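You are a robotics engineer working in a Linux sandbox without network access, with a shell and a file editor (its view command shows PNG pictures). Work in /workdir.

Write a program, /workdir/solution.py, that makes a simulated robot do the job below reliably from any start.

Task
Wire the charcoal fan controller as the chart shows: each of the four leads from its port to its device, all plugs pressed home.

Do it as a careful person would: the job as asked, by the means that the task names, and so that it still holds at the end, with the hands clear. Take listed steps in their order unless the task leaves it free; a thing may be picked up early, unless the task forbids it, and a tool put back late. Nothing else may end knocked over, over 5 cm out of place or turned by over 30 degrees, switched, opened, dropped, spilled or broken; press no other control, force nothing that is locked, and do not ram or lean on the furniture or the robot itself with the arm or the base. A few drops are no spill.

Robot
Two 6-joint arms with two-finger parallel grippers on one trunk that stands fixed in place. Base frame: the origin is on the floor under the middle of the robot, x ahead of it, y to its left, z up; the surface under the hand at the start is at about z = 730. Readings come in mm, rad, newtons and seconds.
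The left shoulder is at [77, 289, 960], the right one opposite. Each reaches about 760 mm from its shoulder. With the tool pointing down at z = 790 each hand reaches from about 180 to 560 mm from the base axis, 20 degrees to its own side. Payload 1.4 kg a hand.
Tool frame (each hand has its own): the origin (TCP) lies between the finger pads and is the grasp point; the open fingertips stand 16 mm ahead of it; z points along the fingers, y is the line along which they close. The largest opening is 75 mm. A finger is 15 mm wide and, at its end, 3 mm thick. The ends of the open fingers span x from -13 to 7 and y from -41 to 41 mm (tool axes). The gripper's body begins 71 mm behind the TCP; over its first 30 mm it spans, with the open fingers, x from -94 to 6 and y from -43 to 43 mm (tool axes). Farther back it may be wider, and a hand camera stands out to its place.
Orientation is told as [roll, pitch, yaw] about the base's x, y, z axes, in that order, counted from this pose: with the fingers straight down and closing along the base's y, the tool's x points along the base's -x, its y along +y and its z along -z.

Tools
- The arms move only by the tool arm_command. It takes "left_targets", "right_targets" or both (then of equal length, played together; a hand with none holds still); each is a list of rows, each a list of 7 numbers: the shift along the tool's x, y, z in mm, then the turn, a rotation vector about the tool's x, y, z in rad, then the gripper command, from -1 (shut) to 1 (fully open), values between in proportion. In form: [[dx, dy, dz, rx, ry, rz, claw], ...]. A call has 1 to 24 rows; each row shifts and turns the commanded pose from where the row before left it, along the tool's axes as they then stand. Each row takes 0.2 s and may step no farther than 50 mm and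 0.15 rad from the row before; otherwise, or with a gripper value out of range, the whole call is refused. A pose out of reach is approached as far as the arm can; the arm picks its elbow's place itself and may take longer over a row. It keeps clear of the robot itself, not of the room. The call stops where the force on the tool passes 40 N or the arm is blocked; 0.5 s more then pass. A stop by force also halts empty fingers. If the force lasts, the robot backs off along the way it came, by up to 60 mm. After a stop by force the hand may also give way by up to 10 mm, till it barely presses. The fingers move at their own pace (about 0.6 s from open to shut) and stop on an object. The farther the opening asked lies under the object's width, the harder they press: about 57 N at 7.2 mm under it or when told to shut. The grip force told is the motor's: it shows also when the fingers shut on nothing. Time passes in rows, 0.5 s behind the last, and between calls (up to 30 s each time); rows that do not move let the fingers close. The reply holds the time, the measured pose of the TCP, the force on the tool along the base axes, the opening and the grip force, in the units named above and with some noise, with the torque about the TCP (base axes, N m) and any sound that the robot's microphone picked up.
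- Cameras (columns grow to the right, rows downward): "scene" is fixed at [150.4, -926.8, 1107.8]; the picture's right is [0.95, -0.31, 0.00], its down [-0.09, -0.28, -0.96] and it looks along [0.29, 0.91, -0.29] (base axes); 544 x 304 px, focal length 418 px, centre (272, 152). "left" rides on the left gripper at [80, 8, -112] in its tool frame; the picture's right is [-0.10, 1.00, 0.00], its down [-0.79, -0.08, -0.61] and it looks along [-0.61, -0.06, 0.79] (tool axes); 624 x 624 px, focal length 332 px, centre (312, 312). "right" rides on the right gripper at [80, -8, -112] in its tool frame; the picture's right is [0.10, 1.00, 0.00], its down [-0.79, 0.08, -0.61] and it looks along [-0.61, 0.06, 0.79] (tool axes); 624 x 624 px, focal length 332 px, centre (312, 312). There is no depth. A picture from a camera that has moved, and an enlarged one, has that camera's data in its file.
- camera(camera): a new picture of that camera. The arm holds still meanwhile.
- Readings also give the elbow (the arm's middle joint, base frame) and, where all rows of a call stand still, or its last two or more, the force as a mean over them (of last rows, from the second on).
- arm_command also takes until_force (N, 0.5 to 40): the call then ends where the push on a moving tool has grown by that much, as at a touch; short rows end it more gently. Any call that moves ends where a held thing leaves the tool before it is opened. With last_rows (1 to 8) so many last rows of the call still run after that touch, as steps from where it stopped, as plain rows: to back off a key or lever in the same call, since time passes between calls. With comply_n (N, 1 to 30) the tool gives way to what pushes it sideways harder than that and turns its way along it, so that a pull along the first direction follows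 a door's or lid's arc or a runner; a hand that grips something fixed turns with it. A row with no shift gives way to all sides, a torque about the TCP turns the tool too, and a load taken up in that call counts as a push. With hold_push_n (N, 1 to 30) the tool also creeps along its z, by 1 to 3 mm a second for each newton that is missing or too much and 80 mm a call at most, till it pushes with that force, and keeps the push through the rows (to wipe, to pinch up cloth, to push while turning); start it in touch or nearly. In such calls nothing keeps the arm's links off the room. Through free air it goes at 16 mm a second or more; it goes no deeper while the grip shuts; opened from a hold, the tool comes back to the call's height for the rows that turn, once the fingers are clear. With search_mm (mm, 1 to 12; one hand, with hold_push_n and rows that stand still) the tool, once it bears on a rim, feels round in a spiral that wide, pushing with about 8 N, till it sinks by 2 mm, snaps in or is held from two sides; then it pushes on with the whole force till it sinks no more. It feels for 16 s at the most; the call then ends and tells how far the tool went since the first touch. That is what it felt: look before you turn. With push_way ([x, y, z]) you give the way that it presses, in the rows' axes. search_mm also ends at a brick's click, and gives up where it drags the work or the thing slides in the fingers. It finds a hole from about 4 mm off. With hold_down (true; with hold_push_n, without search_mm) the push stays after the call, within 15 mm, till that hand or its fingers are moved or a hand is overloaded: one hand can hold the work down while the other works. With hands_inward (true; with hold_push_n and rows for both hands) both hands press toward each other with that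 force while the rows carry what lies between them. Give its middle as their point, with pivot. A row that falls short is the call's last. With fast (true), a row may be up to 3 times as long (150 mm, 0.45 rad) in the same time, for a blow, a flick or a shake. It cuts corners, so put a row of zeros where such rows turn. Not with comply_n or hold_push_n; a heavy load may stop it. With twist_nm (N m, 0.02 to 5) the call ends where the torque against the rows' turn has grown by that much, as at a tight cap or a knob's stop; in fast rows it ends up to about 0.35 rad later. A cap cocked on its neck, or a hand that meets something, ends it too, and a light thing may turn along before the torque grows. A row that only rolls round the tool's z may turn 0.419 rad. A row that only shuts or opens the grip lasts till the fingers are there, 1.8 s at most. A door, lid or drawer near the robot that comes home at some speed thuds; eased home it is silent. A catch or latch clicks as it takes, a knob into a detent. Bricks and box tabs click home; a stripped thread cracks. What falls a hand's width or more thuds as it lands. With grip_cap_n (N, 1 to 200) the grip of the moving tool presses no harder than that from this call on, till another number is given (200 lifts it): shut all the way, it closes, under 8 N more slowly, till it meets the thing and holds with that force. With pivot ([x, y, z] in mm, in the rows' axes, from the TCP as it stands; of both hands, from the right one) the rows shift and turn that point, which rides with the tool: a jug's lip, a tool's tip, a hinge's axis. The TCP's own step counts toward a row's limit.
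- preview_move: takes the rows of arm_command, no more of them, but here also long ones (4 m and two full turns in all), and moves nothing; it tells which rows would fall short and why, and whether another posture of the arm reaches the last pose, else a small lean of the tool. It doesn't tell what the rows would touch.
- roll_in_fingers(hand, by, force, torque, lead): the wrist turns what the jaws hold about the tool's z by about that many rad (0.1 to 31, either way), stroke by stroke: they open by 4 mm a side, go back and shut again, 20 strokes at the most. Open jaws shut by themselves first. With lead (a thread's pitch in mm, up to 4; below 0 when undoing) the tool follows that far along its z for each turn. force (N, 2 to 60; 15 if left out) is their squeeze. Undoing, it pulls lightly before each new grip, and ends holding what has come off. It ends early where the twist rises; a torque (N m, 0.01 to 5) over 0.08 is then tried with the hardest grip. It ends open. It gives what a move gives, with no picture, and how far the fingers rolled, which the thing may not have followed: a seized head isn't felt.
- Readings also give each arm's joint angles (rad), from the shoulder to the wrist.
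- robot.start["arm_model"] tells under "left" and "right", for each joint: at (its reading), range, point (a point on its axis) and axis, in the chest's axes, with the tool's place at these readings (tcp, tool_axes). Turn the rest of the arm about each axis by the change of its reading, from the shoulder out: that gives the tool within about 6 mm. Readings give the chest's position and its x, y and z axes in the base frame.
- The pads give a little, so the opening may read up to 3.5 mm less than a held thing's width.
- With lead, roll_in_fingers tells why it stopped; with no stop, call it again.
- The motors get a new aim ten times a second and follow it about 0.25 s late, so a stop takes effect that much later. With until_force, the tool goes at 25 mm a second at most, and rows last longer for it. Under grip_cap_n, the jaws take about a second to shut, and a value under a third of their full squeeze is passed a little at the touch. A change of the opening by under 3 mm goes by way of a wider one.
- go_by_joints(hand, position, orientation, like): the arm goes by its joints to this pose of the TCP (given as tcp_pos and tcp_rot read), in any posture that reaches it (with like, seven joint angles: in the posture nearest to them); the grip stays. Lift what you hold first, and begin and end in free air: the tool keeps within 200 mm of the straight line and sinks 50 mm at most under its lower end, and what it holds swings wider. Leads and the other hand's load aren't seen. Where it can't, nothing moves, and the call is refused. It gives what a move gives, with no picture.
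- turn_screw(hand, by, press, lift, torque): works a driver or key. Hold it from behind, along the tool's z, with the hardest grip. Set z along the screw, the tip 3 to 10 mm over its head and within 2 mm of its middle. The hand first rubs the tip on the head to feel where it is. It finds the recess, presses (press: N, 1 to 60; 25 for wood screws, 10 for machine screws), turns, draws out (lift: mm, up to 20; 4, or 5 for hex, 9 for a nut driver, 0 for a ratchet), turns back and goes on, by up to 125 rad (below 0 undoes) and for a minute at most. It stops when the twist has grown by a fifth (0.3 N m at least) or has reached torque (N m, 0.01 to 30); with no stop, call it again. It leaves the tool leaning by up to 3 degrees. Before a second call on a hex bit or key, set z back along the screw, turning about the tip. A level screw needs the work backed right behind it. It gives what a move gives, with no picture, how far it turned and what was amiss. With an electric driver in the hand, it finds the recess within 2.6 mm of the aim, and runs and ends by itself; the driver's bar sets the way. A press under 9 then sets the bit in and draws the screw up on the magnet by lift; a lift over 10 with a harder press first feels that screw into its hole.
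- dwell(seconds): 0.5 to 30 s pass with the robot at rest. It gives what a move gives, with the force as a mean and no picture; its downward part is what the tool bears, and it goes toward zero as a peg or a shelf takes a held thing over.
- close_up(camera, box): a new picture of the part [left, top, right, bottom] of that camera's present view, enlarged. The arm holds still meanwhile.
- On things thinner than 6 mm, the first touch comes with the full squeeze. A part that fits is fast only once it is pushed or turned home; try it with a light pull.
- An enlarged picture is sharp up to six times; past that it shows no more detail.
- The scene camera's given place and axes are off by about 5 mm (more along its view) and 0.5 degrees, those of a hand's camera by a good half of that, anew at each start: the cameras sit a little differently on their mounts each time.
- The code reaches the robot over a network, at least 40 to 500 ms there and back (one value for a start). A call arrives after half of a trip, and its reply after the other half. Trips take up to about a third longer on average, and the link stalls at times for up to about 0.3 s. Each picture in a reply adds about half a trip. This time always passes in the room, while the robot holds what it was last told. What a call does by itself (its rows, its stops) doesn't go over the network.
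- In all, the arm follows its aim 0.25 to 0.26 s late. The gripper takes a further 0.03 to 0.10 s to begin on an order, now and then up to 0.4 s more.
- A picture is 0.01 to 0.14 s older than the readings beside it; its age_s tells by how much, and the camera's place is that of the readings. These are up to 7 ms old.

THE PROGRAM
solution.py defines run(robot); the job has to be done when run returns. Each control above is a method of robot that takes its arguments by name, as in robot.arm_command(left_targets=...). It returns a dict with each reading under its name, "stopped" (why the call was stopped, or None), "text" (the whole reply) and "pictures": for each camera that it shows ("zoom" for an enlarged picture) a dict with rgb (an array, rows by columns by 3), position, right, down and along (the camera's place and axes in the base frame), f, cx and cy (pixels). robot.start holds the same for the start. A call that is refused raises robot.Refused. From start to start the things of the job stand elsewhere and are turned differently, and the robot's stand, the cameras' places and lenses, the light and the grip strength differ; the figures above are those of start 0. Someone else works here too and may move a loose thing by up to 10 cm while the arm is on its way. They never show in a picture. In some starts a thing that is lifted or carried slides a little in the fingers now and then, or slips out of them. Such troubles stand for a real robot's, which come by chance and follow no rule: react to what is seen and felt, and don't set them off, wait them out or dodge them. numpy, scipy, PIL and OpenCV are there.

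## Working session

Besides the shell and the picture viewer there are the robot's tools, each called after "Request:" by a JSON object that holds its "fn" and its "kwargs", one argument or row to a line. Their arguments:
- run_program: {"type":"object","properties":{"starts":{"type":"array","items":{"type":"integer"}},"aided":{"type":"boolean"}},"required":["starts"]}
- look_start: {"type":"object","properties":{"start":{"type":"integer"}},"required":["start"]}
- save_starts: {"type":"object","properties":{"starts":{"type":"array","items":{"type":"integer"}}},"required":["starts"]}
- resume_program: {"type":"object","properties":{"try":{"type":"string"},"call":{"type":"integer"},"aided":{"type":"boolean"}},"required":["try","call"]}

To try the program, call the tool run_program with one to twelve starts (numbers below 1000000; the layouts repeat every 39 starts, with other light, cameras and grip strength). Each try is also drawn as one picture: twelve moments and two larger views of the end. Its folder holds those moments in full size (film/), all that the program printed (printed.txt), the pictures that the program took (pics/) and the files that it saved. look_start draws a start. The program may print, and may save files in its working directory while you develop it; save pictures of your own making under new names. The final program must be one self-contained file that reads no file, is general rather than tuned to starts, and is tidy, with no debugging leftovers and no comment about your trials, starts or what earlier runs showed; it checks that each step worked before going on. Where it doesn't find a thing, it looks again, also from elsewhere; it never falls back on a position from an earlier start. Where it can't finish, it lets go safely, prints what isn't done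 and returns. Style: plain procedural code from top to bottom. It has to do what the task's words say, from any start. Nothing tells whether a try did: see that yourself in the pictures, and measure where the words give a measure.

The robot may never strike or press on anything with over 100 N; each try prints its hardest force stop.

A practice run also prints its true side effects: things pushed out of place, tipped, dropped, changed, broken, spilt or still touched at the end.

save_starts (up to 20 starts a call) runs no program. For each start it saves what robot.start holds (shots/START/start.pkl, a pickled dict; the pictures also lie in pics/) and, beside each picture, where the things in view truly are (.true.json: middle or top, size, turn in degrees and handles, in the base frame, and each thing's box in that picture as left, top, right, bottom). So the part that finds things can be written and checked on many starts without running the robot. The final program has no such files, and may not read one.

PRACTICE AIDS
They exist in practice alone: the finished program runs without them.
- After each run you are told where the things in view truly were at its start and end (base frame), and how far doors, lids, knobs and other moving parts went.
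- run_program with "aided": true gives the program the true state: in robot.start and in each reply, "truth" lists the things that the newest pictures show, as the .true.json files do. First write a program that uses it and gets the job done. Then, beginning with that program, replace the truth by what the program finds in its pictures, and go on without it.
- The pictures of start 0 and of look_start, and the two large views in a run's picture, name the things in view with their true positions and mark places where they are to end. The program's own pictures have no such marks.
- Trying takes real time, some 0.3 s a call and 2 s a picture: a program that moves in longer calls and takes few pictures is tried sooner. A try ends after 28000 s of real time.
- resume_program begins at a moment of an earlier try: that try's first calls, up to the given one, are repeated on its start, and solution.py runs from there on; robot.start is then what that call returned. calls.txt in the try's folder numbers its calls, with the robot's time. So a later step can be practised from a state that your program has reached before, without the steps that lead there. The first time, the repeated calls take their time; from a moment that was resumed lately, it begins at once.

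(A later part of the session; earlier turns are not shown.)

```bash
cd /workdir && cat src/h_plug.py src/i_job.py; cat dev/devlog.py dev/y1.py; cat dev/nt.sh
```

```text
# ---------------------------------------------------------------- turning a plug upright and seating it

def leaning(colour, lean, rear=(-3, 0, 8)):
    """A plug in the tool's frame that points straight down when the tool is tilted by `lean`."""
    return SimpleNamespace(colour=colour, rear=np.array(rear, float),
                           axis=np.array([np.sin(np.radians(lean)), 0, np.cos(np.radians(lean))]))


def upright_pose(held, place, yaw):
    """The pose that has the held plug pointing straight down with its tip at `place`."""
    axes = tool_pose(place, yaw, lean_of(held))[:3, :3]
    axes = turn(np.cross(axes @ held.axis, -UP)) @ axes
    return frame(axes, place - axes @ tip_of(held))


def swivel_path(arm, bench, held, lean):
    """A wall of the controller, the way into it, and poses that swing the held plug round its pin till it lies flat."""
    near, _, _, half = CONTROLLER_BOX
    length = BODY_LENGTH + PIN_LENGTH[held.colour]
    for ahead, aside in ((58, half), (near, 60), (-5, half)):
        wall = apply(bench.pose, [ahead, arm.side * aside, CONTROLLER_HEIGHT])
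        inward = bench.ahead if ahead == near else -arm.side * bench.left
        for first in np.minimum([50, 60], lean - lean_of(held) + 10):
            poses = []
            for part in np.linspace(1, 0, 9):
                sin, cos = np.sin(np.radians(first * part)), np.cos(np.radians(first * part))
                rear = wall - inward * max(2 + length * sin, PLUG_RADIUS + 22 * sin) + UP * (19 + length * (cos - 1) + 3 * part)
                poses.append(tool_pose(rear, bearing(inward), lean + (lean_of(held) + first - lean) * part, point=held.rear))
            if all(hand_fits(arm, bench, pose, 12, controller=False) for pose in poses[::4] + [shifted(poses[0], UP * 50)]):
                return wall, inward, poses
    return None


def push_round(arm, bench, held, lean):
    """Push the loosely held plug against the controller's side, so that it swings round to `lean`.
    Returns poses that lead away from there."""
    path = swivel_path(arm, bench, held, lean)
    if path is None:
        raise Trouble("no side of the controller is in reach")
    wall, inward, poses = path
    travel(arm, shifted(poses[0], UP * 8 - inward * 10), 30)
    settle(arm, shifted(poses[0], -inward * 8), 1.5, tries=2)
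    set_grip(arm, 0, 3)
    note("grip", arm.reply[arm.name + "_finger_force"], on_bench(bench, wall), round(lean_of(held)), lean)
    step_to(arm, shifted(poses[0], inward * 4), 6)
    pushes = np.linspace(3.2, 1.7, len(poses))
    send(arm, [aim_for(arm, pose, inward * push, held.rear) for pose, push in zip(poses, pushes)], 6)
    swung = leaning(held.colour, lean - 8)
    for push in np.arange(2.3, 7, 0.6):
        gap = (wall - apply(where(arm), held.rear)) @ inward
        seen = gap < PLUG_RADIUS + 6 and sight_held(shoot_at(arm, apply(where(arm), middle_of(swung)), 140), swung, 24)
        note("push", round(push, 1), round(gap, 1), seen and (seen.rear, round(lean_of(seen)), round(float(seen.score), 2)))
        if gap < PLUG_RADIUS - 2 or (lean_of(seen) > lean - 4 if seen and seen.score > 0.8 else gap < PLUG_RADIUS + 1):
            break
        send(arm, [aim_for(arm, poses[-1], inward * push, held.rear)], 6)
    set_grip(arm, 0)
    swing = wrap(bearing(bench.ahead) - bearing(inward))     # turning the hand takes its cable out of the camera's view
    away = (within_reach(arm, tool_pose(poses[-1][:3, 3] + UP * up - inward * back, bearing(inward) + swing * part, lean))
            for back, up, part in ((20, 8, 0), (50, 50, 0.4), (70, 70, 0.8), (70, 90, 1.2)))
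    return [pose for pose in away if pose is not None]


def measure_held(arm, held, poses, lean):
    """Look at the held plug from these poses in turn until it is clear how it stands. Returns whether it is."""
    sightings = []
    for pose in poses:
        move(arm, pose, step=20)
        view = shoot_at(arm, apply(where(arm), middle_of(leaning(held.colour, lean))), 140)
        seen = sight_held(view, leaning(held.colour, lean), 24) or sight_held(view, leaning(held.colour, -50), 54)
        note("held", seen and (seen.rear, round(lean_of(seen)), round(float(seen.score), 2)))
        if seen and (seen.score > 0.8 or any(np.linalg.norm(tip_of(seen) - tip_of(other)) < 5 for other in sightings)):
            held.rear, held.axis = seen.rear, seen.axis
            return True
        sightings += [seen] if seen else []
    return False


def swivel(arm, bench, held, lean, socket):
    """Swing the held plug round between the fingers until it is seen to stand so that it can reach the socket."""
    for extra in (0, 3, 6):
        if measure_held(arm, held, push_round(arm, bench, held, lean + extra), lean + extra):
            if lean_of(held) > 8 and socket_yaws(arm, bench, held, socket):
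                return
            if lean_of(held) > lean + 6:
                break
    raise Trouble("the plug did not swing round as it should")


def socket_yaws(arm, bench, held, socket):
    """The hand's headings from which the held plug can be pressed into this socket, the best first."""
    yaws = []
    for yaw in bearing(bench.ahead) - arm.side * np.array([0, 25, -25, 45, 60, 75, 90, -50, 105]):
        home = upright_pose(held, socket - UP * 12, yaw)
        if (hand_fits(arm, bench, home, 20, 3) and reachable(arm, shifted(home, UP * 50))
                and clear_of_robot(arm, aim_for(arm, home, -UP * 21, tip_of(held)))):
            yaws.append(yaw)
    return yaws


def plan_grip(arm, bench, key):
    """The lean that the plug needs to reach this socket, and the tilts at which it may be taken for that."""
    for lean in (22, 28, 34, 40):
        if socket_yaws(arm, bench, leaning(key[0], lean - 7), bench.sockets[key]):
            break
    tilts = [tilt for tilt in (15, 22, 29, 35)
             if swivel_path(arm, bench, leaning(key[0], tilt - 92, grip_point(tilt, PLUG_RADIUS)), lean)]
    if not tilts:
        raise Trouble("no side of the controller is in reach")
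    return lean, tilts


def look_at_pin(arm, held, socket):
    """Measure the held plug anew if it shows well. Returns the view and the socket, or None if that does not show."""
    view = shoot_at(arm, (socket + apply(where(arm), held.rear)) / 2, 170)
    seen = sight_held(view, held, 15, 2.0)
    if seen and (seen.score > 0.8 or seen.score > 0.62 and np.linalg.norm(tip_of(seen) - tip_of(held)) < 5):
        held.rear, held.axis = seen.rear, seen.axis
    note("    pin", seen and (seen.rear, round(lean_of(seen)), round(float(seen.score), 2)))
    return view, sight_socket(view, socket)


def place_of_hole(arm, held, socket):
    """Where the pin, which rests beside or in the hole, would have to be, and how far it is from there in tool axes."""
    view, seen = look_at_pin(arm, held, socket)
    tip = apply(view.tool, tip_of(held))
    goal = at_height(view, project(view, socket if seen is None else seen), tip[2])
    aside = view.tool[:3, 1]
    note("  miss", np.array([(tip - goal) @ np.cross(aside, UP), (tip - goal) @ aside]), round(tip[2] - socket[2], 1), seen is not None)
    return goal if np.linalg.norm(goal - socket) < 8 else socket, (tip - goal) @ np.cross(aside, UP), (tip - goal) @ aside


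def press(arm, held, pose, *forces):
    """Push down along the plug that stands at this pose, with each force in turn. Returns its tip's height."""
    tip = tip_of(held)
    for force in forces:
        sunk = apply(pose, tip)[2] - apply(where(arm), tip)[2]
        send(arm, [aim_for(arm, shifted(pose, -UP * sunk), -UP * force, tip)], 8)
    return apply(where(arm), tip)[2]


def stays_in(arm, held, pose):
    """Try a plug with a light pull. Returns whether it stayed where it was."""
    home, pops = press(arm, held, pose, 3), arm.pops
    if press(arm, held, pose, -4) > home + 6 or arm.pops > pops:
        return False
    press(arm, held, pose, 0)
    return True


def drive_home(arm, held, pose, top):
    """Press the plug in until it snaps, if it sinks below `top`. Returns whether it snapped."""
    arm.heard = ""
    depth = top - press(arm, held, pose, 12)
    for force in (16, 19, 22, 26) if depth > 3 else ():
        if "snap" in arm.heard or not clear_of_robot(arm, aim_for(arm, where(arm), -UP * force, tip_of(held))):
            break
        try:
            press(arm, held, pose, force)
        except OutOfReach:
            raise
        except Trouble:     # the soft arm has given way as far as the robot lets it
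            break
    note("home", round(depth, 1), locals().get("force"), arm.heard or False, round(top - apply(where(arm), tip_of(held))[2], 1))
    return "snap" in arm.heard


def seat(arm, bench, held, socket, yaw):
    """Set the pin on its socket, correcting by the camera until it goes in, and press it home. Returns whether it did."""
    travel(arm, upright_pose(held, socket + UP * 22, yaw), 30)
    _, first = look_at_pin(arm, held, socket)
    settle(arm, upright_pose(held, (socket if first is None else first) + UP * 7, yaw), 1.0, tip_of(held), 2)
    _, second = look_at_pin(arm, held, socket)
    note("hover", round(yaw), *[None if seen is None else seen - socket for seen in (first, second)])
    if first is None and second is None:
        return False
    socket = first if second is None else second
    goal = socket + UP
    for _ in range(6):
        settle(arm, upright_pose(held, goal + UP * 3.5, yaw), 0.6, tip_of(held))
        step_to(arm, upright_pose(held, goal - UP * 2, yaw), 4)
        pose, top = where(arm), goal[2]
        press(arm, held, pose, 4)
        note("peck", (apply(pose, tip_of(held)) - goal) @ np.array([level(yaw), level(yaw + 90), UP]).T)
        goal, ahead, aside = place_of_hole(arm, held, socket)
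        if -8 < ahead < 2.8 and abs(aside) < 2.8:
            if drive_home(arm, held, pose, top) and stays_in(arm, held, pose):
                return True
            if press(arm, held, pose, 3) < top - PIN_LENGTH[held.colour] / 2:     # it is in the hole, but cannot get home
                press(arm, held, pose, -8)
                return False
            goal, _, _ = place_of_hole(arm, held, socket)
        if goal[2] < top - 3:
            press(arm, held, pose, -8)
    return False


def sweep(arm, bench, held, socket, yaw, way):
    """Draw the pin past the socket, just above the surface, to push aside a cable that may lie on it."""
    poses = [upright_pose(held, socket + bench.left * 5 + way * along + UP * height, yaw)
             for along, height in ((-18, 25), (-18, 1), (32, 1), (32, 25))]
    if all(hand_fits(arm, bench, pose, 12, 3) for pose in poses):
        move(arm, shifted(where(arm), UP * 25), poses[0], step=15)
        settle(arm, poses[1], 1.0, tip_of(held), 2)
        move(arm, *poses[2:], step=10)


def insert(arm, bench, held, key):
    """Seat the held plug in its socket, trying from up to four sides."""
    socket, tried = bench.sockets[key], []
    for sign in (1, -1, 1, -1):
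        yaws = socket_yaws(arm, bench, held, socket)
        if not yaws:
            raise Trouble("the socket cannot be reached")
        tried.append(min(yaws, key=tried.count))
        if seat(arm, bench, held, socket, tried[-1]):
            return
        sweep(arm, bench, held, socket, tried[-1], sign * bench.ahead)
    raise Trouble("the pin did not find the hole")


def press_again(arm, bench, key):
    """Take hold of a plug that may have come loose in its socket, and press it home."""
    socket, held = bench.sockets[key], leaning(key[0], plan_grip(arm, bench, key)[0])
    arm.claw = claw_for(26)
    for yaw in socket_yaws(arm, bench, held, socket)[:3]:
        travel(arm, upright_pose(held, socket + UP * 30, yaw), 30)
        plug = sight_standing(shoot_at(arm, socket + UP * 15, 170), key[0], socket)
        if plug:
            settle(arm, upright_pose(held, tip_of(plug) + UP * 20, yaw), 1.0, held.rear, 2)
            settle(arm, upright_pose(held, tip_of(plug), yaw), 1.0, held.rear, 2)
            set_grip(arm, 0)
            pose = where(arm)
            if 10 < arm.opening < 13:
                drive_home(arm, held, pose, socket[2])
                if stays_in(arm, held, pose):
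                    bench.seated.add(key)
                    return
            break
    raise Trouble("the plug is not home")


# ---------------------------------------------------------------- the job

def succeeds(step, arm, *arguments):
    """Carry out a step, and tell why if it fails."""
    try:
        step(arm, *arguments)
    except (Trouble, arm.robot.Refused) as trouble:
        print("%s hand, %s: %s" % (arm.name, step.__name__, trouble))
        return False
    return True


def plug_in(arm, bench, key, shift_first):
    lean, tilts = plan_grip(arm, bench, key)
    note("==", key, lean, tilts, "t", arm.reply["time"])
    arm.held = take_plug(arm, bench, key[0], tilts, shift_first)
    swivel(arm, bench, arm.held, lean, bench.sockets[key])
    insert(arm, bench, arm.held, key)
    bench.seated.add(key)
    arm.held = None


def withdraw(step, arm):
    """Carry out a step that clears the hand, once more if it fails."""
    return succeeds(step, arm) or succeeds(step, arm)


def connect(arm, bench, key):
    """Put a plug of the socket's colour into the socket, beginning again after any trouble."""
    for attempt in range(3):
        if key in bench.seated or arm.reply["time"] > TIME_ALLOWED:
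            return
        succeeds(plug_in, arm, bench, key, attempt == 2)
        if arm.held and arm.opening > 0.3:
            succeeds(put_down, arm, bench, arm.held)
        arm.held = None
        withdraw(let_go, arm)


def wire(arm, bench):
    """Connect what is still open of this arm's leads, one lead after the other."""
    colours = [colour for colour in arm.colours if len(anchors_of(bench, colour)) < 2]
    for colour in inner_first(arm, bench, colours) if len(colours) > 1 else colours:
        for end in ("device", "port"):
            connect(arm, bench, (colour, end))


def look_over(arm, bench):
    """Look at this arm's seated plugs, from other sides where need be, and strike out those whose sockets show empty."""
    keys = {key for key in bench.seated if key[0] in arm.colours}
    for yaw in (0, -45, -80):
        if keys and look_at(arm, np.mean([bench.sockets[key] for key in keys], 0), 300, bearing(bench.ahead) + arm.side * yaw):
            for key in sorted(keys):
                socket = bench.sockets[key]
                view = shoot_at(arm, socket + UP * 12, 110)
                note("  ring", key, round(float(max(trace_ring(view, socket + [x, y, 0], 20.0).share for x in (0, -3, 3) for y in (0, -3, 3))), 2))
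                if sight_standing(view, key[0], socket):
                    keys.remove(key)
                elif sight_socket(view, socket) is not None:
                    print("The %s lead has come out of its %s." % key)
                    keys.remove(key)
                    bench.seated.remove(key)


def review(arms, bench):
    """Check all seated plugs by eye, and by hand if more of them were heard to pop than are seen to be out."""
    count = len(bench.seated)
    for arm in arms:
        succeeds(look_over, arm, bench)
        withdraw(park, arm)
    unexplained = sum(arm.pops for arm in arms) > count - len(bench.seated)
    for arm in arms:
        arm.pops = 0
        if unexplained:
            for key in sorted(key for key in bench.seated if key[0] in arm.colours):
                bench.seated.remove(key)
                succeeds(press_again, arm, bench, key)
                withdraw(let_go, arm)
            withdraw(park, arm)


def run(robot):
    arms = [make_arm(robot, name) for name in ("left", "right")]
    try:
        for arm in arms:
            park(arm)
        bench = make_bench(calibrate(arms))
    except (Trouble, robot.Refused) as trouble:
        print("No lead is connected: %s" % trouble)
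        return
    note("bench", bench.pose[:3, 3], round(bearing(bench.ahead), 1))
    for arm in arms:
        arm.colours = [colour for colour in COLOURS if on_bench(bench, bench.sockets[colour, "device"])[1] * arm.side > 0]
    arms.sort(key=lambda arm: -np.linalg.norm(bench.pose[:3, 3] - arm.point[0]))
    for _ in range(4):
        for arm in arms:
            succeeds(wire, arm, bench)
            withdraw(park, arm)
        review(arms, bench)
        if len(bench.seated) == len(bench.sockets) and not any(arm.pops for arm in arms):
            print("All four leads are connected.")
            return
    for colour, end in sorted(set(bench.sockets) - bench.seated):
        print("Not done: the %s lead is not plugged into its %s." % (colour, end))


# ======== dev
import pickle, time, os, sys
np.set_printoptions(precision=1, suppress=True, linewidth=200)
class Logged:
    def __init__(s, r):
        s.r = r; s.start = r.start; s.Refused = r.Refused; s.log = [('start', {}, r.start)]; s.truth = r.start.get('truth', []); s.f = open('calls.pkl', 'wb'); pickle.dump(s.log[0], s.f); s.n = 0
    def __getattr__(s, name):
        def f(**kw):
            r = getattr(s.r, name)(**kw); s.n += 1
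            if r.get('truth'): s.truth = r['truth']
            keep = r if name in ('camera', 'close_up') else {k: v for k, v in r.items() if k != 'pictures'}
            pickle.dump((name, kw, keep), s.f); s.f.flush()
            return r
        return f
def tplugs(robot, colour):
    return [(np.array(t['centre']), t['yaw'] + 90, t['tilt']) for t in robot.truth if t['name'] == colour + ' plug']
_run = run; _R = [None]; _F = open('notes.txt', 'w')
def note(*a):
    print(_R[0].n, *a, file=_F); _F.flush()
_mb = make_bench
def make_bench(s):
    b = _mb(s); _R.append(b); return b
def run(robot):
    robot = _R[0] = Logged(robot); t0 = time.time(); _run(robot); note('real', round(time.time() - t0))
class Cap(BaseException): pass
_tr = take_reply
def take_reply(arm, reply):
    _tr(arm, reply)
    if reply['time'] > 1300: raise Cap()
_run2 = run
def print(*a, **k):
    import builtins
    if 'file' in k: return builtins.print(*a, **k)
    note('PRINT', *a)
    if str(a[0]).startswith('No'): builtins.print(*a)
def run(robot):
    try: _run2(robot)
    except Cap: note('CAP'); import builtins; builtins.print('CAP', sorted(set(_R[1].sockets) - _R[1].seated))
#!/bin/bash
# compact notes
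grep -v '^[0-9]* *pin \|  miss\|peck\| push \|held \|hover\|down \|grip' /workdir/runs/$1/notes.txt | sed 's/array//g; s/[][(),]//g; s/\.[0-9]\b//g; s/\. / /g; s/  */ /g; s/15 22 29 35//; s/no piece.*/NP/; s/survey/S/; s/fetch/F/; s/ 6$//' | cut -c1-110 | awk -v a=${2:-0} -v b=${3:-9999} '$1>=a && $1<=b {printf "%s%s", ($2=="=="?"\n":" | "), $0}'; echo
```

Request:
{"fn": "run_program", "kwargs": {
  "starts": [13,17,25,36,38,18,23,8,2,3,4,5],
  "aided": true
}}

```text
start 13: the program ran to its end; ended at 1301 s after 913 calls; force stops 1, the hardest at 45 N; side effects: fc red lead is still touched; fc black lead is still touched; picture: runs/024_start13/film.png
truly, at the start (base frame, mm): red lead middle [387.0, -441.0, 732.0]; red plug middle [527.0, -387.0, 736.0], turned -78.0 degrees; red plug middle [537.0, -434.0, 736.0], turned -78.0 degrees; black lead middle [621.0, 196.0, 751.0]; black plug middle [759.0, 226.0, 736.0], turned -85.0 degrees; yellow lead middle [538.0, -248.0, 732.0]; yellow plug middle [656.0, -151.0, 736.0], turned -79.0 degrees; yellow plug middle [665.0, -198.0, 736.0], turned -79.0 degrees; blue lead middle [491.0, 299.0, 732.0]; blue plug middle [637.0, 280.0, 736.0], turned -107.0 degrees; blue plug middle [623.0, 234.0, 736.0], turned -107.0 degrees; caddy knob middle [382.0, 665.0, 758.0], turned -90.0 degrees; table caddy middle [492.0, 705.0, 761.0], turned -90.0 degrees
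truly, at the end (base frame, mm): red lead middle [461.0, 34.0, 775.0]; red plug middle [530.0, -100.0, 771.0], turned -75.0 degrees; red plug middle [391.0, 73.0, 739.0], turned 178.0 degrees; black lead middle [433.0, 118.0, 777.0]; black plug middle [530.0, 140.0, 783.0], turned -137.0 degrees; yellow lead middle [400.0, -156.0, 795.0]; yellow plug middle [385.0, -50.0, 777.0], turned -103.0 degrees; yellow plug middle [530.0, -190.0, 771.0], turned -104.0 degrees; blue lead middle [414.0, 76.0, 771.0]; blue plug middle [530.0, 25.0, 779.0], turned -76.0 degrees; blue plug middle [472.0, 71.0, 736.0], turned 101.0 degrees; wiring chart middle [816.0, -79.0, 863.0], turned -87.0 degrees; table caddy middle [492.0, 705.0, 761.0], turned -90.0 degrees
CAP [('black', 'port'), ('red', 'device'), ('yellow', 'port')]

start 17: the program ran to its end; ended at 1301 s after 1008 calls; force stops 1, the hardest at 48 N; side effects: none; picture: runs/024_start17/film.png
truly, at the start (base frame, mm): red lead middle [598.0, -439.0, 732.0]; red plug middle [718.0, -349.0, 736.0], turned -62.0 degrees; red plug middle [741.0, -391.0, 736.0], turned -62.0 degrees; black lead middle [438.0, 235.0, 732.0]; black plug middle [553.0, 328.0, 736.0], turned -60.0 degrees; black plug middle [577.0, 286.0, 736.0], turned -60.0 degrees; yellow lead middle [494.0, -314.0, 732.0]; yellow plug middle [619.0, -230.0, 736.0], turned -65.0 degrees; yellow plug middle [639.0, -273.0, 736.0], turned -65.0 degrees; blue lead middle [508.0, 292.0, 736.0]; blue plug middle [652.0, 278.0, 736.0], turned -104.0 degrees; blue plug middle [640.0, 231.0, 736.0], turned -104.0 degrees; caddy knob middle [382.0, 665.0, 758.0], turned -90.0 degrees; table caddy middle [492.0, 705.0, 761.0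], turned -90.0 degrees
truly, at the end (base frame, mm): red lead middle [402.0, -81.0, 795.0]; red plug middle [385.0, 30.0, 777.0], turned -100.0 degrees; black lead middle [408.0, 59.0, 786.0]; black plug middle [385.0, -10.0, 779.0], turned 134.0 degrees; black plug middle [530.0, 140.0, 783.0], turned -106.0 degrees; yellow lead middle [411.0, -165.0, 781.0]; yellow plug middle [530.0, -190.0, 771.0], turned -104.0 degrees; yellow plug middle [385.0, -50.0, 780.0], turned -91.0 degrees; blue lead middle [388.0, -42.0, 789.0]; blue plug middle [530.0, 25.0, 779.0], turned -105.0 degrees; table caddy middle [492.0, 705.0, 761.0], turned -90.0 degrees
CAP [('red', 'port'), ('yellow', 'device'), ('yellow', 'port')]

start 25: the program ran to its end; ended at 1302 s after 1027 calls; force stops 0; side effects: none; picture: runs/024_start25/film.png
truly, at the start (base frame, mm): red lead middle [419.0, -250.0, 733.0]; red plug middle [568.0, -250.0, 736.0], turned -101.0 degrees; red plug middle [563.0, -298.0, 736.0], turned -97.0 degrees; black lead middle [427.0, 505.0, 732.0]; black plug middle [575.0, 519.0, 736.0], turned -94.0 degrees; black plug middle [571.0, 471.0, 736.0], turned -94.0 degrees; yellow lead middle [492.0, -210.0, 734.0]; yellow plug middle [611.0, -121.0, 736.0], turned -70.0 degrees; yellow plug middle [636.0, -163.0, 736.0], turned -61.0 degrees; blue lead middle [474.0, 373.0, 732.0]; wiring chart middle [761.0, 90.0, 863.0], turned -89.0 degrees
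truly, at the end (base frame, mm): red lead middle [381.0, -22.0, 792.0]; red plug middle [335.0, 130.0, 778.0], turned 44.0 degrees; red plug middle [480.0, 0.0, 771.0], turned -106.0 degrees; black lead middle [352.0, 198.0, 784.0]; black plug middle [336.0, 90.0, 780.0], turned 10.0 degrees; black plug middle [480.0, 240.0, 783.0], turned -106.0 degrees; yellow lead middle [380.0, -86.0, 783.0]; yellow plug middle [480.0, -90.0, 771.0], turned -111.0 degrees; yellow plug middle [335.0, 49.0, 778.0], turned -18.0 degrees; blue lead middle [331.0, 110.0, 783.0]; blue plug middle [480.0, 125.0, 779.0], turned -106.0 degrees; blue plug middle [334.0, 10.0, 779.0], turned 49.0 degrees; wiring chart middle [761.0, 90.0, 863.0], turned -89.0 degrees; caddy knob middle [332.0, 765.0, 758.0], turned -90.0 degrees
CAP [('black', 'port'), ('yellow', 'port')]

start 36: the program ran to its end; ended at 1300 s after 909 calls; force stops 0; side effects: fc yellow lead is still touched; picture: runs/024_start36/film.png
truly, at the start (base frame, mm): red lead middle [494.0, -443.0, 709.0]; red plug middle [595.0, -343.0, 736.0], turned -51.0 degrees; red plug middle [626.0, -381.0, 736.0], turned -52.0 degrees; black lead middle [405.0, 490.0, 736.0]; black plug middle [546.0, 448.0, 736.0], turned -118.0 degrees; black plug middle [523.0, 405.0, 736.0], turned -118.0 degrees; yellow lead middle [506.0, -205.0, 733.0]; yellow plug middle [624.0, -120.0, 736.0], turned -102.0 degrees; yellow plug middle [614.0, -167.0, 736.0], turned -102.0 degrees; blue lead middle [533.0, 342.0, 732.0]; blue plug middle [671.0, 288.0, 736.0], turned -121.0 degrees; blue plug middle [646.0, 247.0, 736.0], turned -121.0 degrees; caddy knob middle [382.0, 715.0, 758.0], turned -90.0 degrees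; table caddy middle [492.0, 755.0, 761.0], turned -90.0 degrees
truly, at the end (base frame, mm): red lead middle [420.0, -57.0, 775.0]; black lead middle [386.0, 128.0, 790.0]; black plug middle [386.0, 40.0, 780.0], turned -79.0 degrees; black plug middle [530.0, 190.0, 783.0], turned -106.0 degrees; yellow lead middle [432.0, -134.0, 762.0]; yellow plug middle [530.0, -140.0, 771.0], turned -113.0 degrees; blue lead middle [403.0, 64.0, 820.0]; blue plug middle [530.0, 75.0, 779.0], turned -106.0 degrees
CAP [('black', 'device'), ('black', 'port'), ('blue', 'port'), ('red', 'device'), ('red', 'port'), ('yellow', 'port')]

start 38: the program ran to its end; ended at 1301 s after 730 calls; force stops 0; side effects: fc red lead b is still touched; fc red lead is still touched; picture: runs/024_start38/film.png
truly, at the start (base frame, mm): red lead middle [482.0, -234.0, 732.0]; black lead middle [336.0, 392.0, 732.0]; black plug middle [478.0, 432.0, 736.0], turned -84.0 degrees; black plug middle [483.0, 384.0, 736.0], turned -84.0 degrees; yellow lead middle [452.0, -148.0, 732.0]; yellow plug middle [601.0, -110.0, 736.0], turned -107.0 degrees; blue lead middle [421.0, 349.0, 732.0]; blue plug middle [564.0, 394.0, 736.0], turned -109.0 degrees; blue plug middle [549.0, 349.0, 736.0], turned -109.0 degrees; caddy knob middle [282.0, 765.0, 758.0], turned -90.0 degrees; table caddy middle [392.0, 805.0, 761.0], turned -90.0 degrees
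truly, at the end (base frame, mm): red lead middle [357.0, 11.0, 793.0]; red plug middle [431.0, 0.0, 771.0], turned -97.0 degrees; red plug middle [439.0, 6.0, 798.0], turned 136.0 degrees; black lead middle [316.0, 208.0, 790.0]; black plug middle [286.0, 90.0, 780.0], turned -152.0 degrees; black plug middle [430.0, 240.0, 783.0], turned -76.0 degrees; yellow lead middle [311.0, -60.0, 761.0]; yellow plug middle [430.0, -90.0, 771.0], turned -106.0 degrees; yellow plug middle [285.0, 50.0, 777.0], turned -30.0 degrees; blue lead middle [318.0, 138.0, 789.0]; blue plug middle [285.0, 10.0, 779.0], turned 178.0 degrees; blue plug middle [430.0, 125.0, 779.0], turned -106.0 degrees; wiring chart middle [691.0, 142.0, 863.0], turned -91.0 degrees
CAP [('black', 'port'), ('red', 'device'), ('red', 'port'), ('yellow', 'port')]

start 18: the program ran to its end; ended at 1302 s after 868 calls; force stops 0; side effects: fc red lead a is still touched; fc red lead is still touched; fc blue lead is still touched; picture: runs/024_start18/film.png
truly, at the start (base frame, mm): red lead middle [419.0, -323.0, 733.0]; red plug middle [567.0, -318.0, 736.0], turned -94.0 degrees; red plug middle [565.0, -366.0, 736.0], turned -98.0 degrees; black lead middle [532.0, 347.0, 732.0]; black plug middle [659.0, 422.0, 736.0], turned -69.0 degrees; black plug middle [677.0, 376.0, 736.0], turned -69.0 degrees; yellow lead middle [469.0, -249.0, 734.0]; yellow plug middle [617.0, -244.0, 736.0], turned -79.0 degrees; blue lead middle [457.0, 238.0, 732.0]; blue plug middle [576.0, 327.0, 736.0], turned -63.0 degrees; blue plug middle [598.0, 284.0, 736.0], turned -63.0 degrees; caddy knob middle [432.0, 715.0, 758.0], turned -90.0 degrees
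truly, at the end (base frame, mm): red lead middle [426.0, -50.0, 776.0]; red plug middle [402.0, -39.0, 765.0], turned -76.0 degrees; red plug middle [435.0, 80.0, 777.0], turned -167.0 degrees; black lead middle [447.0, 150.0, 791.0]; black plug middle [435.0, 40.0, 779.0], turned -76.0 degrees; black plug middle [580.0, 190.0, 783.0], turned -106.0 degrees; yellow lead middle [437.0, -108.0, 764.0]; yellow plug middle [435.0, 0.0, 777.0], turned 105.0 degrees; yellow plug middle [580.0, -140.0, 771.0], turned -108.0 degrees; blue lead middle [446.0, 68.0, 787.0]; blue plug middle [435.0, -40.0, 779.0], turned -76.0 degrees; blue plug middle [580.0, 75.0, 779.0], turned -106.0 degrees
CAP [('blue', 'port'), ('red', 'device')]

start 23: the program ran to its end; ended at 1301 s after 994 calls; force stops 0; side effects: fc red lead is still touched; fc yellow lead is still touched; picture: runs/024_start23/film.png
truly, at the start (base frame, mm): red lead middle [406.0, -292.0, 732.0]; red plug middle [554.0, -269.0, 736.0], turned -91.0 degrees; red plug middle [554.0, -318.0, 736.0], turned -91.0 degrees; black lead middle [481.0, 482.0, 732.0]; black plug middle [627.0, 457.0, 736.0], turned -109.0 degrees; yellow lead middle [347.0, -121.0, 732.0]; yellow plug middle [491.0, -165.0, 736.0], turned -116.0 degrees; yellow plug middle [470.0, -208.0, 736.0], turned -116.0 degrees; blue lead middle [346.0, 353.0, 732.0]; blue plug middle [494.0, 354.0, 736.0], turned -99.0 degrees; blue plug middle [487.0, 306.0, 736.0], turned -99.0 degrees; caddy knob middle [332.0, 765.0, 758.0], turned -90.0 degrees; table caddy middle [442.0, 805.0, 761.0], turned -90.0 degrees
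truly, at the end (base frame, mm): red lead middle [400.0, -28.0, 776.0]; red plug middle [480.0, -1.0, 772.0], turned -66.0 degrees; black lead middle [367.0, 210.0, 779.0]; black plug middle [334.0, 90.0, 779.0], turned -119.0 degrees; black plug middle [480.0, 240.0, 783.0], turned -106.0 degrees; yellow lead middle [372.0, -52.0, 759.0]; yellow plug middle [480.0, -90.0, 771.0], turned -65.0 degrees; blue lead middle [359.0, 129.0, 793.0]; blue plug middle [480.0, 125.0, 779.0], turned -131.0 degrees; wiring chart middle [753.0, 122.0, 863.0], turned -84.0 degrees
CAP [('black', 'port'), ('blue', 'port'), ('red', 'device'), ('red', 'port')]

start 8: the program ran to its end; ended at 1301 s after 808 calls; force stops 0; side effects: fc red lead is still touched; fc yellow lead is still touched; picture: runs/024_start8/film.png
truly, at the start (base frame, mm): red lead middle [455.0, -345.0, 732.0]; red plug middle [591.0, -281.0, 736.0], turned -74.0 degrees; red plug middle [604.0, -327.0, 736.0], turned -74.0 degrees; black lead middle [418.0, 502.0, 732.0]; black plug middle [567.0, 534.0, 736.0], turned -106.0 degrees; black plug middle [553.0, 488.0, 736.0], turned -106.0 degrees; yellow lead middle [517.0, -170.0, 732.0]; yellow plug middle [630.0, -71.0, 736.0], turned -60.0 degrees; yellow plug middle [654.0, -112.0, 736.0], turned -60.0 degrees; blue lead middle [535.0, 319.0, 732.0]; blue plug middle [666.0, 388.0, 736.0], turned -72.0 degrees; blue plug middle [681.0, 342.0, 736.0], turned -72.0 degrees; caddy knob middle [382.0, 765.0, 758.0], turned -90.0 degrees; table caddy middle [492.0, 805.0, 761.0], turned -90.0 degrees
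truly, at the end (base frame, mm): red lead middle [433.0, -4.0, 773.0]; red plug middle [530.0, 0.0, 771.0], turned -74.0 degrees; red plug middle [385.0, 130.0, 778.0], turned -97.0 degrees; black lead middle [392.0, 171.0, 790.0]; black plug middle [385.0, 89.0, 780.0], turned -79.0 degrees; black plug middle [530.0, 240.0, 783.0], turned -106.0 degrees; yellow lead middle [427.0, -97.0, 765.0]; yellow plug middle [530.0, -90.0, 771.0], turned -76.0 degrees; yellow plug middle [437.0, -99.0, 737.0], turned 122.0 degrees; blue lead middle [408.0, 130.0, 800.0]; blue plug middle [385.0, 9.0, 780.0], turned -77.0 degrees; blue plug middle [530.0, 125.0, 779.0], turned -106.0 degrees; wiring chart middle [805.0, 19.0, 863.0], turned -89.0 degrees; caddy knob middle [382.0, 765.0, 758.0], turned -90.0 degrees
CAP [('black', 'device'), ('black', 'port'), ('blue', 'port'), ('red', 'device'), ('yellow', 'port')]

start 2: the program ran to its end; ended at 782 s after 566 calls; force stops 0; side effects: none; picture: runs/024_start2/film.png
truly, at the start (base frame, mm): red lead middle [311.0, -489.0, 732.0]; red plug middle [452.0, -438.0, 736.0], turned -79.0 degrees; red plug middle [461.0, -486.0, 736.0], turned -79.0 degrees; black lead middle [309.0, 280.0, 733.0]; black plug middle [437.0, 357.0, 736.0], turned -67.0 degrees; black plug middle [452.0, 311.0, 736.0], turned -69.0 degrees; yellow lead middle [382.0, -327.0, 732.0]; yellow plug middle [527.0, -276.0, 736.0], turned -90.0 degrees; yellow plug middle [527.0, -324.0, 736.0], turned -90.0 degrees; blue lead middle [413.0, 221.0, 732.0]; blue plug middle [558.0, 204.0, 736.0], turned -106.0 degrees; blue plug middle [547.0, 157.0, 736.0], turned -106.0 degrees; caddy knob middle [282.0, 615.0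, 758.0], turned -90.0 degrees; table caddy middle [392.0, 655.0, 761.0], turned -90.0 degrees
truly, at the end (base frame, mm): red lead middle [300.0, -135.0, 800.0]; red plug middle [430.0, -150.0, 771.0], turned -74.0 degrees; red plug middle [285.0, -20.0, 781.0], turned -15.0 degrees; black lead middle [305.0, 61.0, 781.0]; black plug middle [285.0, -60.0, 779.0], turned -136.0 degrees; black plug middle [430.0, 90.0, 783.0], turned -105.0 degrees; yellow lead middle [303.0, -215.0, 786.0]; yellow plug middle [430.0, -240.0, 771.0], turned -105.0 degrees; yellow plug middle [285.0, -100.0, 777.0], turned -15.0 degrees; blue lead middle [309.0, -18.0, 782.0]; blue plug middle [285.0, -140.0, 779.0], turned -150.0 degrees; blue plug middle [430.0, -25.0, 779.0], turned -106.0 degrees; caddy knob middle [282.0, 615.0, 758.0], turned -90.0 degrees; table caddy middle [392.0, 655.0, 761.0], turned -90.0 degrees

start 3: the program ran to its end; ended at 1302 s after 865 calls; force stops 2, the hardest at 40 N; side effects: fc red lead is still touched; fc yellow lead is still touched; fc blue lead is still touched; picture: runs/024_start3/film.png
truly, at the start (base frame, mm): red lead middle [524.0, -360.0, 734.0]; red plug middle [663.0, -308.0, 736.0], turned -79.0 degrees; red plug middle [672.0, -355.0, 736.0], turned -79.0 degrees; black lead middle [473.0, 407.0, 733.0]; black plug middle [618.0, 432.0, 736.0], turned -123.0 degrees; black plug middle [592.0, 391.0, 736.0], turned -123.0 degrees; yellow lead middle [331.0, -408.0, 732.0]; yellow plug middle [466.0, -344.0, 736.0], turned -74.0 degrees; yellow plug middle [480.0, -391.0, 736.0], turned -74.0 degrees; blue lead middle [347.0, 321.0, 732.0]; blue plug middle [485.0, 375.0, 736.0],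 turned -78.0 degrees; blue plug middle [495.0, 328.0, 736.0], turned -78.0 degrees
truly, at the end (base frame, mm): red lead middle [354.0, -31.0, 796.0]; red plug middle [335.0, 80.0, 780.0], turned 162.0 degrees; red plug middle [480.0, -50.0, 771.0], turned -75.0 degrees; black lead middle [342.0, 114.0, 774.0]; black plug middle [335.0, 40.0, 780.0], turned -166.0 degrees; black plug middle [480.0, 190.0, 783.0], turned -106.0 degrees; yellow lead middle [366.0, -126.0, 762.0]; yellow plug middle [480.0, -140.0, 771.0], turned -104.0 degrees; yellow plug middle [335.0, 0.0, 778.0], turned -49.0 degrees; blue lead middle [344.0, 58.0, 782.0]; blue plug middle [333.0, -41.0, 780.0], turned -144.0 degrees; blue plug middle [480.0, 75.0, 779.0], turned -106.0 degrees; wiring chart middle [752.0, 6.0, 863.0], turned -92.0 degrees
CAP [('black', 'device'), ('black', 'port'), ('blue', 'port'), ('red', 'device'), ('red', 'port'), ('yellow', 'port')]

start 4: the program ran to its end; ended at 1307 s after 1012 calls; force stops 0; side effects: none; picture: runs/024_start4/film.png
truly, at the start (base frame, mm): red lead middle [446.0, -317.0, 733.0]; red plug middle [585.0, -375.0, 736.0], turned -123.0 degrees; red plug middle [559.0, -416.0, 736.0], turned -123.0 degrees; black lead middle [587.0, 229.0, 732.0]; black plug middle [724.0, 284.0, 736.0], turned -78.0 degrees; yellow lead middle [381.0, -247.0, 733.0]; yellow plug middle [531.0, -262.0, 736.0], turned -105.0 degrees; yellow plug middle [518.0, -308.0, 736.0], turned -106.0 degrees; blue lead middle [377.0, 276.0, 732.0]; caddy knob middle [332.0, 665.0, 758.0], turned -90.0 degrees; table caddy middle [442.0, 705.0, 761.0], turned -90.0 degrees
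truly, at the end (base frame, mm): red lead middle [344.0, -82.0, 782.0]; red plug middle [480.0, -100.0, 771.0], turned -74.0 degrees; red plug middle [335.0, 30.0, 780.0], turned -128.0 degrees; black lead middle [389.0, 136.0, 776.0]; black plug middle [335.0, -10.0, 779.0], turned -136.0 degrees; black plug middle [479.0, 141.0, 785.0], turned -52.0 degrees; yellow lead middle [363.0, -164.0, 786.0]; yellow plug middle [480.0, -190.0, 771.0], turned -75.0 degrees; yellow plug middle [335.0, -50.0, 777.0], turned -44.0 degrees; blue lead middle [364.0, 30.0, 781.0]; blue plug middle [480.0, 25.0, 779.0], turned -76.0 degrees; blue plug middle [335.0, -90.0, 779.0], turned 75.0 degrees
CAP [('black', 'device'), ('black', 'port'), ('red', 'device')]

start 5: the program ran to its end; ended at 1300 s after 918 calls; force stops 0; side effects: none; picture: runs/024_start5/film.png
truly, at the start (base frame, mm): red lead middle [448.0, -273.0, 734.0]; red plug middle [595.0, -325.0, 736.0], turned -117.0 degrees; red plug middle [559.0, -361.0, 736.0], turned -106.0 degrees; black lead middle [578.0, 425.0, 732.0]; black plug middle [716.0, 370.0, 736.0], turned -121.0 degrees; black plug middle [691.0, 329.0, 736.0], turned -121.0 degrees; yellow lead middle [397.0, -249.0, 733.0]; yellow plug middle [537.0, -227.0, 736.0], turned -105.0 degrees; yellow plug middle [550.0, -276.0, 736.0], turned -92.0 degrees; blue lead middle [423.0, 330.0, 732.0]; blue plug middle [568.0, 304.0, 736.0], turned -109.0 degrees; caddy knob middle [332.0, 715.0, 758.0], turned -90.0 degrees; table caddy middle [442.0, 755.0, 761.0], turned -90.0 degrees
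truly, at the end (base frame, mm): red lead middle [441.0, -124.0, 778.0]; black lead middle [371.0, 162.0, 781.0]; black plug middle [336.0, 39.0, 780.0], turned -120.0 degrees; black plug middle [480.0, 190.0, 783.0], turned -105.0 degrees; yellow lead middle [400.0, -102.0, 778.0]; yellow plug middle [480.0, -140.0, 772.0], turned -75.0 degrees; blue lead middle [360.0, 71.0, 792.0]; blue plug middle [480.0, 75.0, 779.0], turned -105.0 degrees; wiring chart middle [742.0, -14.0, 863.0], turned -91.0 degrees; caddy knob middle [332.0, 715.0, 758.0], turned -90.0 degrees
CAP [('black', 'device'), ('black', 'port'), ('red', 'device'), ('red', 'port'), ('yellow', 'port')]
```

```bash
cd /workdir && cp -r src dev/src_024 && bash dev/nt.sh 024_start2 && echo ---- && bash dev/nt.sh 024_start25
```

```text
 | 34 bench 284 -76 730 -0 | 36 inner black 1671 394.3003370264389 | 36 inner blue 1184 284.0354435521795
36 == 'blue' 'device' 22  t 59 | 40 S blue 7 1 259 290 -16 41 1 247 244 -17 35 | 42 room 35.25 tilt 35 248 241 3 | 80 home 7 19 snap 13
85 == 'blue' 'port' 22  t 126 | 88 S blue 4 1 259 283 22 60 | 90 room 60 tilt 15 259 283 4 | 124 home 9 19 snap 14
129 == 'black' 'device' 22  t 191 | 133 S black 4 0.87 139 437 23 42 0.77 154 391 20 42 | 135 room 43 tilt 15 152 391 3 | 174 home 5 19 snap 10
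179 == 'black' 'port' 22  t 263 | 182 S black 3 0.96 143 431 53 60 | 184 room 60 tilt 15 142 433 1 | 218 home 7 19 snap 12 | 226 inner red 596 401.47094084730963 | 226 inner yellow 995 236.80411486960594
226 == 'yellow' 'device' 22  t 332 | 230 S yellow 4 1 227 -197 1 39 1 228 -245 0 41 | 232 room 38.25 tilt 15 226 -197 | 271 home 8 22 snap 16
276 == 'yellow' 'port' 22  t 401 | 279 S yellow 2 1 224 -243 -16 60 | 281 room 60 tilt 15 224 -241 7  | 341 home 7 26 snap 16
346 == 'red' 'device' 22  t 489 | 350 S red 2 0.98 160 -413 9 39 0.98 152 -365 10 42 | 352 room 42.75 tilt 15 153 -363 4 | 387 home 10 19 snap 17
392 == 'red' 'port' 22  t 554 | 395 S red 1 1 170 -399 -54 60 | 397 room 60 tilt 15 169 -401 4 | 470 home 5 16 False 5 | 480 home 6 16 False | 490 home 7 16 False 7 | 518 home 8 26 False 20 | 539 home 4 26 snap 16 | 547 ring 'black' 'device' 0.69 | 547 standing black 0.41 0 -6 -3 31 | 548 ring 'black' 'port' 0.36 | 548 standing black 0 0.22 -5 0 25 | 549 ring 'blue' 'device' 0 | 549 standing blue 0.51 0.44 0 0 30 | 550 ring 'blue' 'port' 0.53 | 550 standing blue 0.33 0.45 -5 1 24 | 552 ring 'black' 'port' 0 | 552 standing black 0.29 0.38 -4 -0 27  | 553 ring 'blue' 'device' 0.46 | 553 standing blue 0.47 0.56 -0 -1 27 | 555 ring 'black' 'port' 0 | 555 standing black 0 0.69 1 1 25 | 558 ring 'red' 'device' 0.57 | 558 standing red 0.36 0 -4 3 24 | 559 ring 'red' 'port' 0 | 559 standing red 0.38 0.24 0 -0 25 | 560 ring 'yellow' 'device' 0.68 | 560 standing yellow 0.61 0.58 -1 -0 24  | 561 ring 'yellow' 'port' 0 | 561 standing yellow 0.56 0 0 0 27 | 563 ring 'red' 'port' 0.29 | 563 standing red 0.44 0.33 -1 1 27 | 565 ring 'red' 'port' 0.49 | 565 standing red 0.41 0 -4 -1 26 | 566 PRINT All four leads are connected. | 566 real 1885
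----
 | 32 bench 337 75 729 0 | 34 inner red 604 341.8465373244519 | 34 inner yellow 1233 244.94115800118465
34 == 'yellow' 'device' 22  t 52 | 38 S yellow 4 1 282 -245 29 41 1 256 -202 21 42 | 38 F 263 -256 29 22 25 0 -2.02 | 38 spot 140 -245. | 40 aim 0.98 0 2 0 2 | 48 pinched 2 17 | 51 laid 2 16 | 57 S yellow 4 1 146 -225 25 15 0.98 252 -209 30 44 | 59 room 48 tilt 22 253 -203 4  | 110 home 10 19 snap 16
115 == 'yellow' 'port' 22  t 141 | 118 S yellow 4 1 151 -188 -8 10 | 118 F 76 -249 61 6 129 0 -1.63 | 118 spot 180 -245. | 120 aim 0.98 0 4 0 2 | 126 pinched 3 5 | 129 laid 3 4 | 135 S yellow 4 0 168 -199 -24 10 | 135 F 113 -196 57 30 61 0 -1.39 | 135 spot 220 -270. | 137 aim 0.72 12 1 16 0 | 137 F 89 -241 34 6 113 0 -1.22 | 137 spot 220 -270. | 139 aim 0.99 0 3 -8 2 | 145 pinched 13 4 | 148 laid 3 5 | 153 S yellow 4 1 212 -283 -36 54 | 155 room 55 tilt 15 212 -279 3 | 195 home 11 19 snap 17
200 == 'red' 'device' 22  t 248 | 203 S red 2 0.88 172 -327 -62 10 | 203 F 150 -282 -59 6 49 -0 -1.97 | 203 spot 140 -295. | 205 aim 0.97 0 0 0 2 | 212 pinched 2 24 | 215 laid 2 23 | 221 S red 2 1 139 -314 -3 10 | 221 F 89 -300 -26 6 53 -0 -1.85 | 221 spot 180 -245. | 223 aim 0.93 -4 0 0 2 | 229 pinched 5 12 | 232 laid 5 12 | 238 S red 2 1 181 -266 1 10 | 238 F 110 -248 -16 6 73 -0 -1.64 | 238 spot 140 -320. | 240 aim 1 0 2 -8 2 | 247 pinched 3 4 | 250 laid 3 5 | 256 S red 2 0.94 140 -330 6 10 | 256 F 77 -322 -25 6 65 -0 -2.13 | 256 spot 140 -245. | 258 aim 0.99 0 -1 0 2 | 265 pinched 2 59
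268 == 'red' 'device' 22  t 336 | 271 S red 1  | 274 S red 1  | 276 S red 0  | 280 S red 2 0 138 -346 -11 10 | 280 F 73 -319 -33 6 73 -0 -1.59 | 280 spot 140 -270. | 282 aim 0.96 0 0 0 2 | 288 pinched 2 59 | 291 laid 3 5 | 296 S red 2 1 141 -290 6 10 | 296 F 70 -281 -24 6 73 -0 -1.71 | 296 spot 180 -345. | 298 aim 0.94 0 3 0 2 | 305 pinched 2 31 | 308 laid 2 30 | 314 S red 2 0.96 179 -355 5 10 | 314 F 127 -352 -10 6 53 -0 -2.35 | 314 spot 140 -270. | 316 aim 1 0 0 0 2 | 321 pinched 5 8 | 324 laid 5 7 | 329 S red 1 0.88 137 -289 -3 10 | 329 F 84 -285 -3 6 53 -0 -2.07 | 329 spot 180 -345. | 331 aim 1 0 4 0 2 | 337 pinched 3 29 | 340 laid 3 28 | 347 S red 4 1 178 -364 2 11 1 169 -347 9 10 | 347 F 111 -342 -31 6 73 -0 -2 | 347 spot 180 -270. | 349 aim 0.99 0 0 0 2 | 356 pinched 2 37
360 == 'red' 'device' 22  t 454 | 364 S red 2 1 196 -370 -80 27 0.87 197 -350 -2 10 | 364 F 210 -350 -2 6 -13.25 -0 -2.84 | 364 spot 140 -295. | 366 aim 0.98 0 -1 0 2 | 374 pinched 11 10 | 377 laid 11 9 | 383 S red 2 1 191 -369 -79 60 0.92 143 -304 33 10 | 385 room 60 tilt 15 190 -371 2  | 430 home 11 19 snap 17
435 == 'red' 'port' 22  t 546 | 438 S red 1 0.94 186 -244 -109 60 | 438 F 181 -256 71 6 -13.25 -78 -2.82 | 438 spot 140 -320. | 440 aim 0 0 1 0 2 | 447 pinched 11 19 | 450 laid 11 20 | 455 S red 1 0.92 153 -320 -114 60 | 455 F 147 -332 66 6 -13.25 -78 -2 | 455 spot 180 -295. | 457 aim 0.92 0 2 0 2 | 463 pinched 11 22 | 466 laid 11 22 | 471 S red 1 0 198 -288 -95 60 | 473 room 60 tilt 15 197 -287 2 | 519 home 3 26 False 12 | 530 home 9 19 snap 16 | 538 inner black 1993 408.39331156902267 | 538 inner blue 1186 289.0914657016795
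538 == 'blue' 'device' 22  t 689 | 542 S blue 4 1 274 285 3 42 1 272 333 3 42 | 542 F 249 332 3 22 25 -0 -2.58 | 542 spot 140 295. | 544 aim 1 0 2 0 2 | 551 pinched 3 | 554 laid 3 5 | 560 S blue 5 1 245 283 15 60 1 141 297 -4 42 | 562 not seen | 564 not seen | 564 F 258 286 15 22 -13.25 0 -3.11 | 564 spot 180 345. | 566 aim 1 0 -1 0 2 | 573 pinched 11 7 | 576 laid 11 7 | 582 S blue 5 1 175 339 18 60 1 141 296 -5 24 | 584 room 24.75 tilt 15 142 295 5  | 621 home 5 19 snap 10
626 == 'blue' 'port' 22  t 796 | 629 S blue 2 1 144 338 46 60 | 631 room 60 tilt 15 144 340 4 | 667 home 5 19 snap 11
672 == 'black' 'device' 22  t 851 | 676 S black 5 0.65 227 452 -3 41 0.65 224 403 -4 42 | 678 room 43 tilt 22 226 404 4 | 718 home 5 19 snap 11
723 == 'black' 'port' 22  t 910 | 726 S black 7 0.94 224 450 45 60 | 728 room 60 tilt 22 225 453 4 | 784 home 6 19 snap 12 | 792 ring 'red' 'device' 0 | 792 standing red 0.38 0.48 -3 1 26 | 793 ring 'red' 'port' 0.66 | 793 standing red 0.52 0.54 0 1 24 | 794 ring 'yellow' 'device' 0.64 | 794 standing yellow 0.63 0.63 4 -0 22 | 795 ring 'yellow' 'port' 0.68 | 795 standing yellow 0 0.33 -2 2 26 | 795 PRINT The yellow lead has come out of its port. | 798 ring 'black' 'device' 0.72 | 798 standing black 0.41 0.48 -5 -3 32 | 799 ring 'black' 'port' 0.52 | 799 standing black 0.39 0.35 0 3 26 | 800 ring 'blue' 'device' 0.46 | 800 standing blue 0.37 0.33 -0 -0 25 | 801 ring 'blue' 'port' 0.53 | 801 standing blue 0.54 0.34 -1 0 26 | 803 ring 'black' 'port' 0.71 | 803 standing black 0.45 0.31 1 2 26 | 804 ring 'blue' 'device' 0.42 | 804 standing blue 0 0 -0 -1 26 | 805 ring 'blue' 'port' 0.34 | 805 standing blue 0.67 0.48 -1 -1 25  | 807 ring 'black' 'port' 0.75 | 807 standing black 0.42 0.31 1 4 25 | 807 PRINT The black lead has come out of its port.
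808 == 'yellow' 'port' 22  t 995 | 810 S yellow 0  | 813 S yellow 1  | 815 S yellow 0  | 817 S yellow 0  | 819 S yellow 0  | 821 S yellow 0  | 821 F -2 -122 90 22 110 -78 1.92 | 821 spot 140 -295. | 823 aim 0.95 0 -1 16 2 | 830 pinched 2 22 | 833 laid 2 22 | 838 S yellow 1  | 842 S yellow 2  | 845 S yellow 1  | 848 S yellow 1  | 850 S yellow 0  | 852 S yellow 0  | 852 F 65 -107 105 30 110 -78 2.63 | 852 spot 140 -295. | 854 aim 0.26 12 -7 40 0 | 854 F 113 -115 0 30 110 -0 2.66 | 854 spot 140 -295. | 856 aim 1 4 -15 -8 0 | 856 F 97 -119 -15 22 110 -0 2.67 | 856 spot 140 -295. | 858 aim 0.85 16 -17 0 0 | 858 PRINT right hand plug_in: no plug could be taken
860 == 'yellow' 'port' 22  t 1084 | 863 S yellow 1  | 869 S yellow 4  | 872 S yellow 1  | 875 S yellow 1  | 877 S yellow 0  | 879 S yellow 0  | 879 F 66 -106 105 30 110 -78 2.57 | 879 spot 140 -295. | 881 aim 0 12 -9 40 0 | 881 F 106 -114 0 22 110 -0 2.64 | 881 spot 140 -295. | 883 aim 0.91 0 -14 -8 0 | 883 F 87 -116 -15 14 110 -0 2 | 883 spot 140 -295. | 885 aim 0.56 8 -6 -40 2 | 892 pinched 2 0 | 897 S yellow 2  | 903 S yellow 4  | 905 S yellow 0  | 910 S yellow 3  | 912 S yellow 0  | 914 S yellow 0  | 914 F 54 -230 90 6 110 -78 2.41 | 914 spot 140 -295. | 916 aim 0.69 8 3 0 2 | 923 pinched 2 18 | 926 laid 2 18 | 932 S yellow 2  | 938 S yellow 4  | 942 S yellow 2  | 947 S yellow 3  | 950 S yellow 1  | 952 S yellow 0  | 952 F 113 -208 -60 6 110 -0 3 | 952 spot 140 -295. | 954 aim 0.57 0 -5 16 2
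963 == 'yellow' 'port' 22  t 1215 | 967 S yellow 2  | 973 S yellow 4  | 977 S yellow 2  | 981 S yellow 2  | 984 S yellow 1  | 986 S yellow 0  | 986 F 103 -109 -30 30 110 -0 2.93 | 986 spot 140 -295. | 988 aim 0.42 4 -4 -32 2 | 995 pinched 2 0 | 996 F 123 -206 -60 6 110 -0 3.23 | 996 spot 140 -295. | 998 aim 0 -16 -20 -40 1 | 998 F 97 -178 120 6 110 -78 4.17 | 998 spot 140 -295. | 1001 aim 0.33 16 20 -16 2 | 1008 pinched 9 5 | 1011 laid 6 8 | 1017 S yellow 2  | 1020 S yellow 1  | 1022 S yellow 0  | 1024 S yellow 0  | 1026 S yellow 0  | 1027 CAP
```

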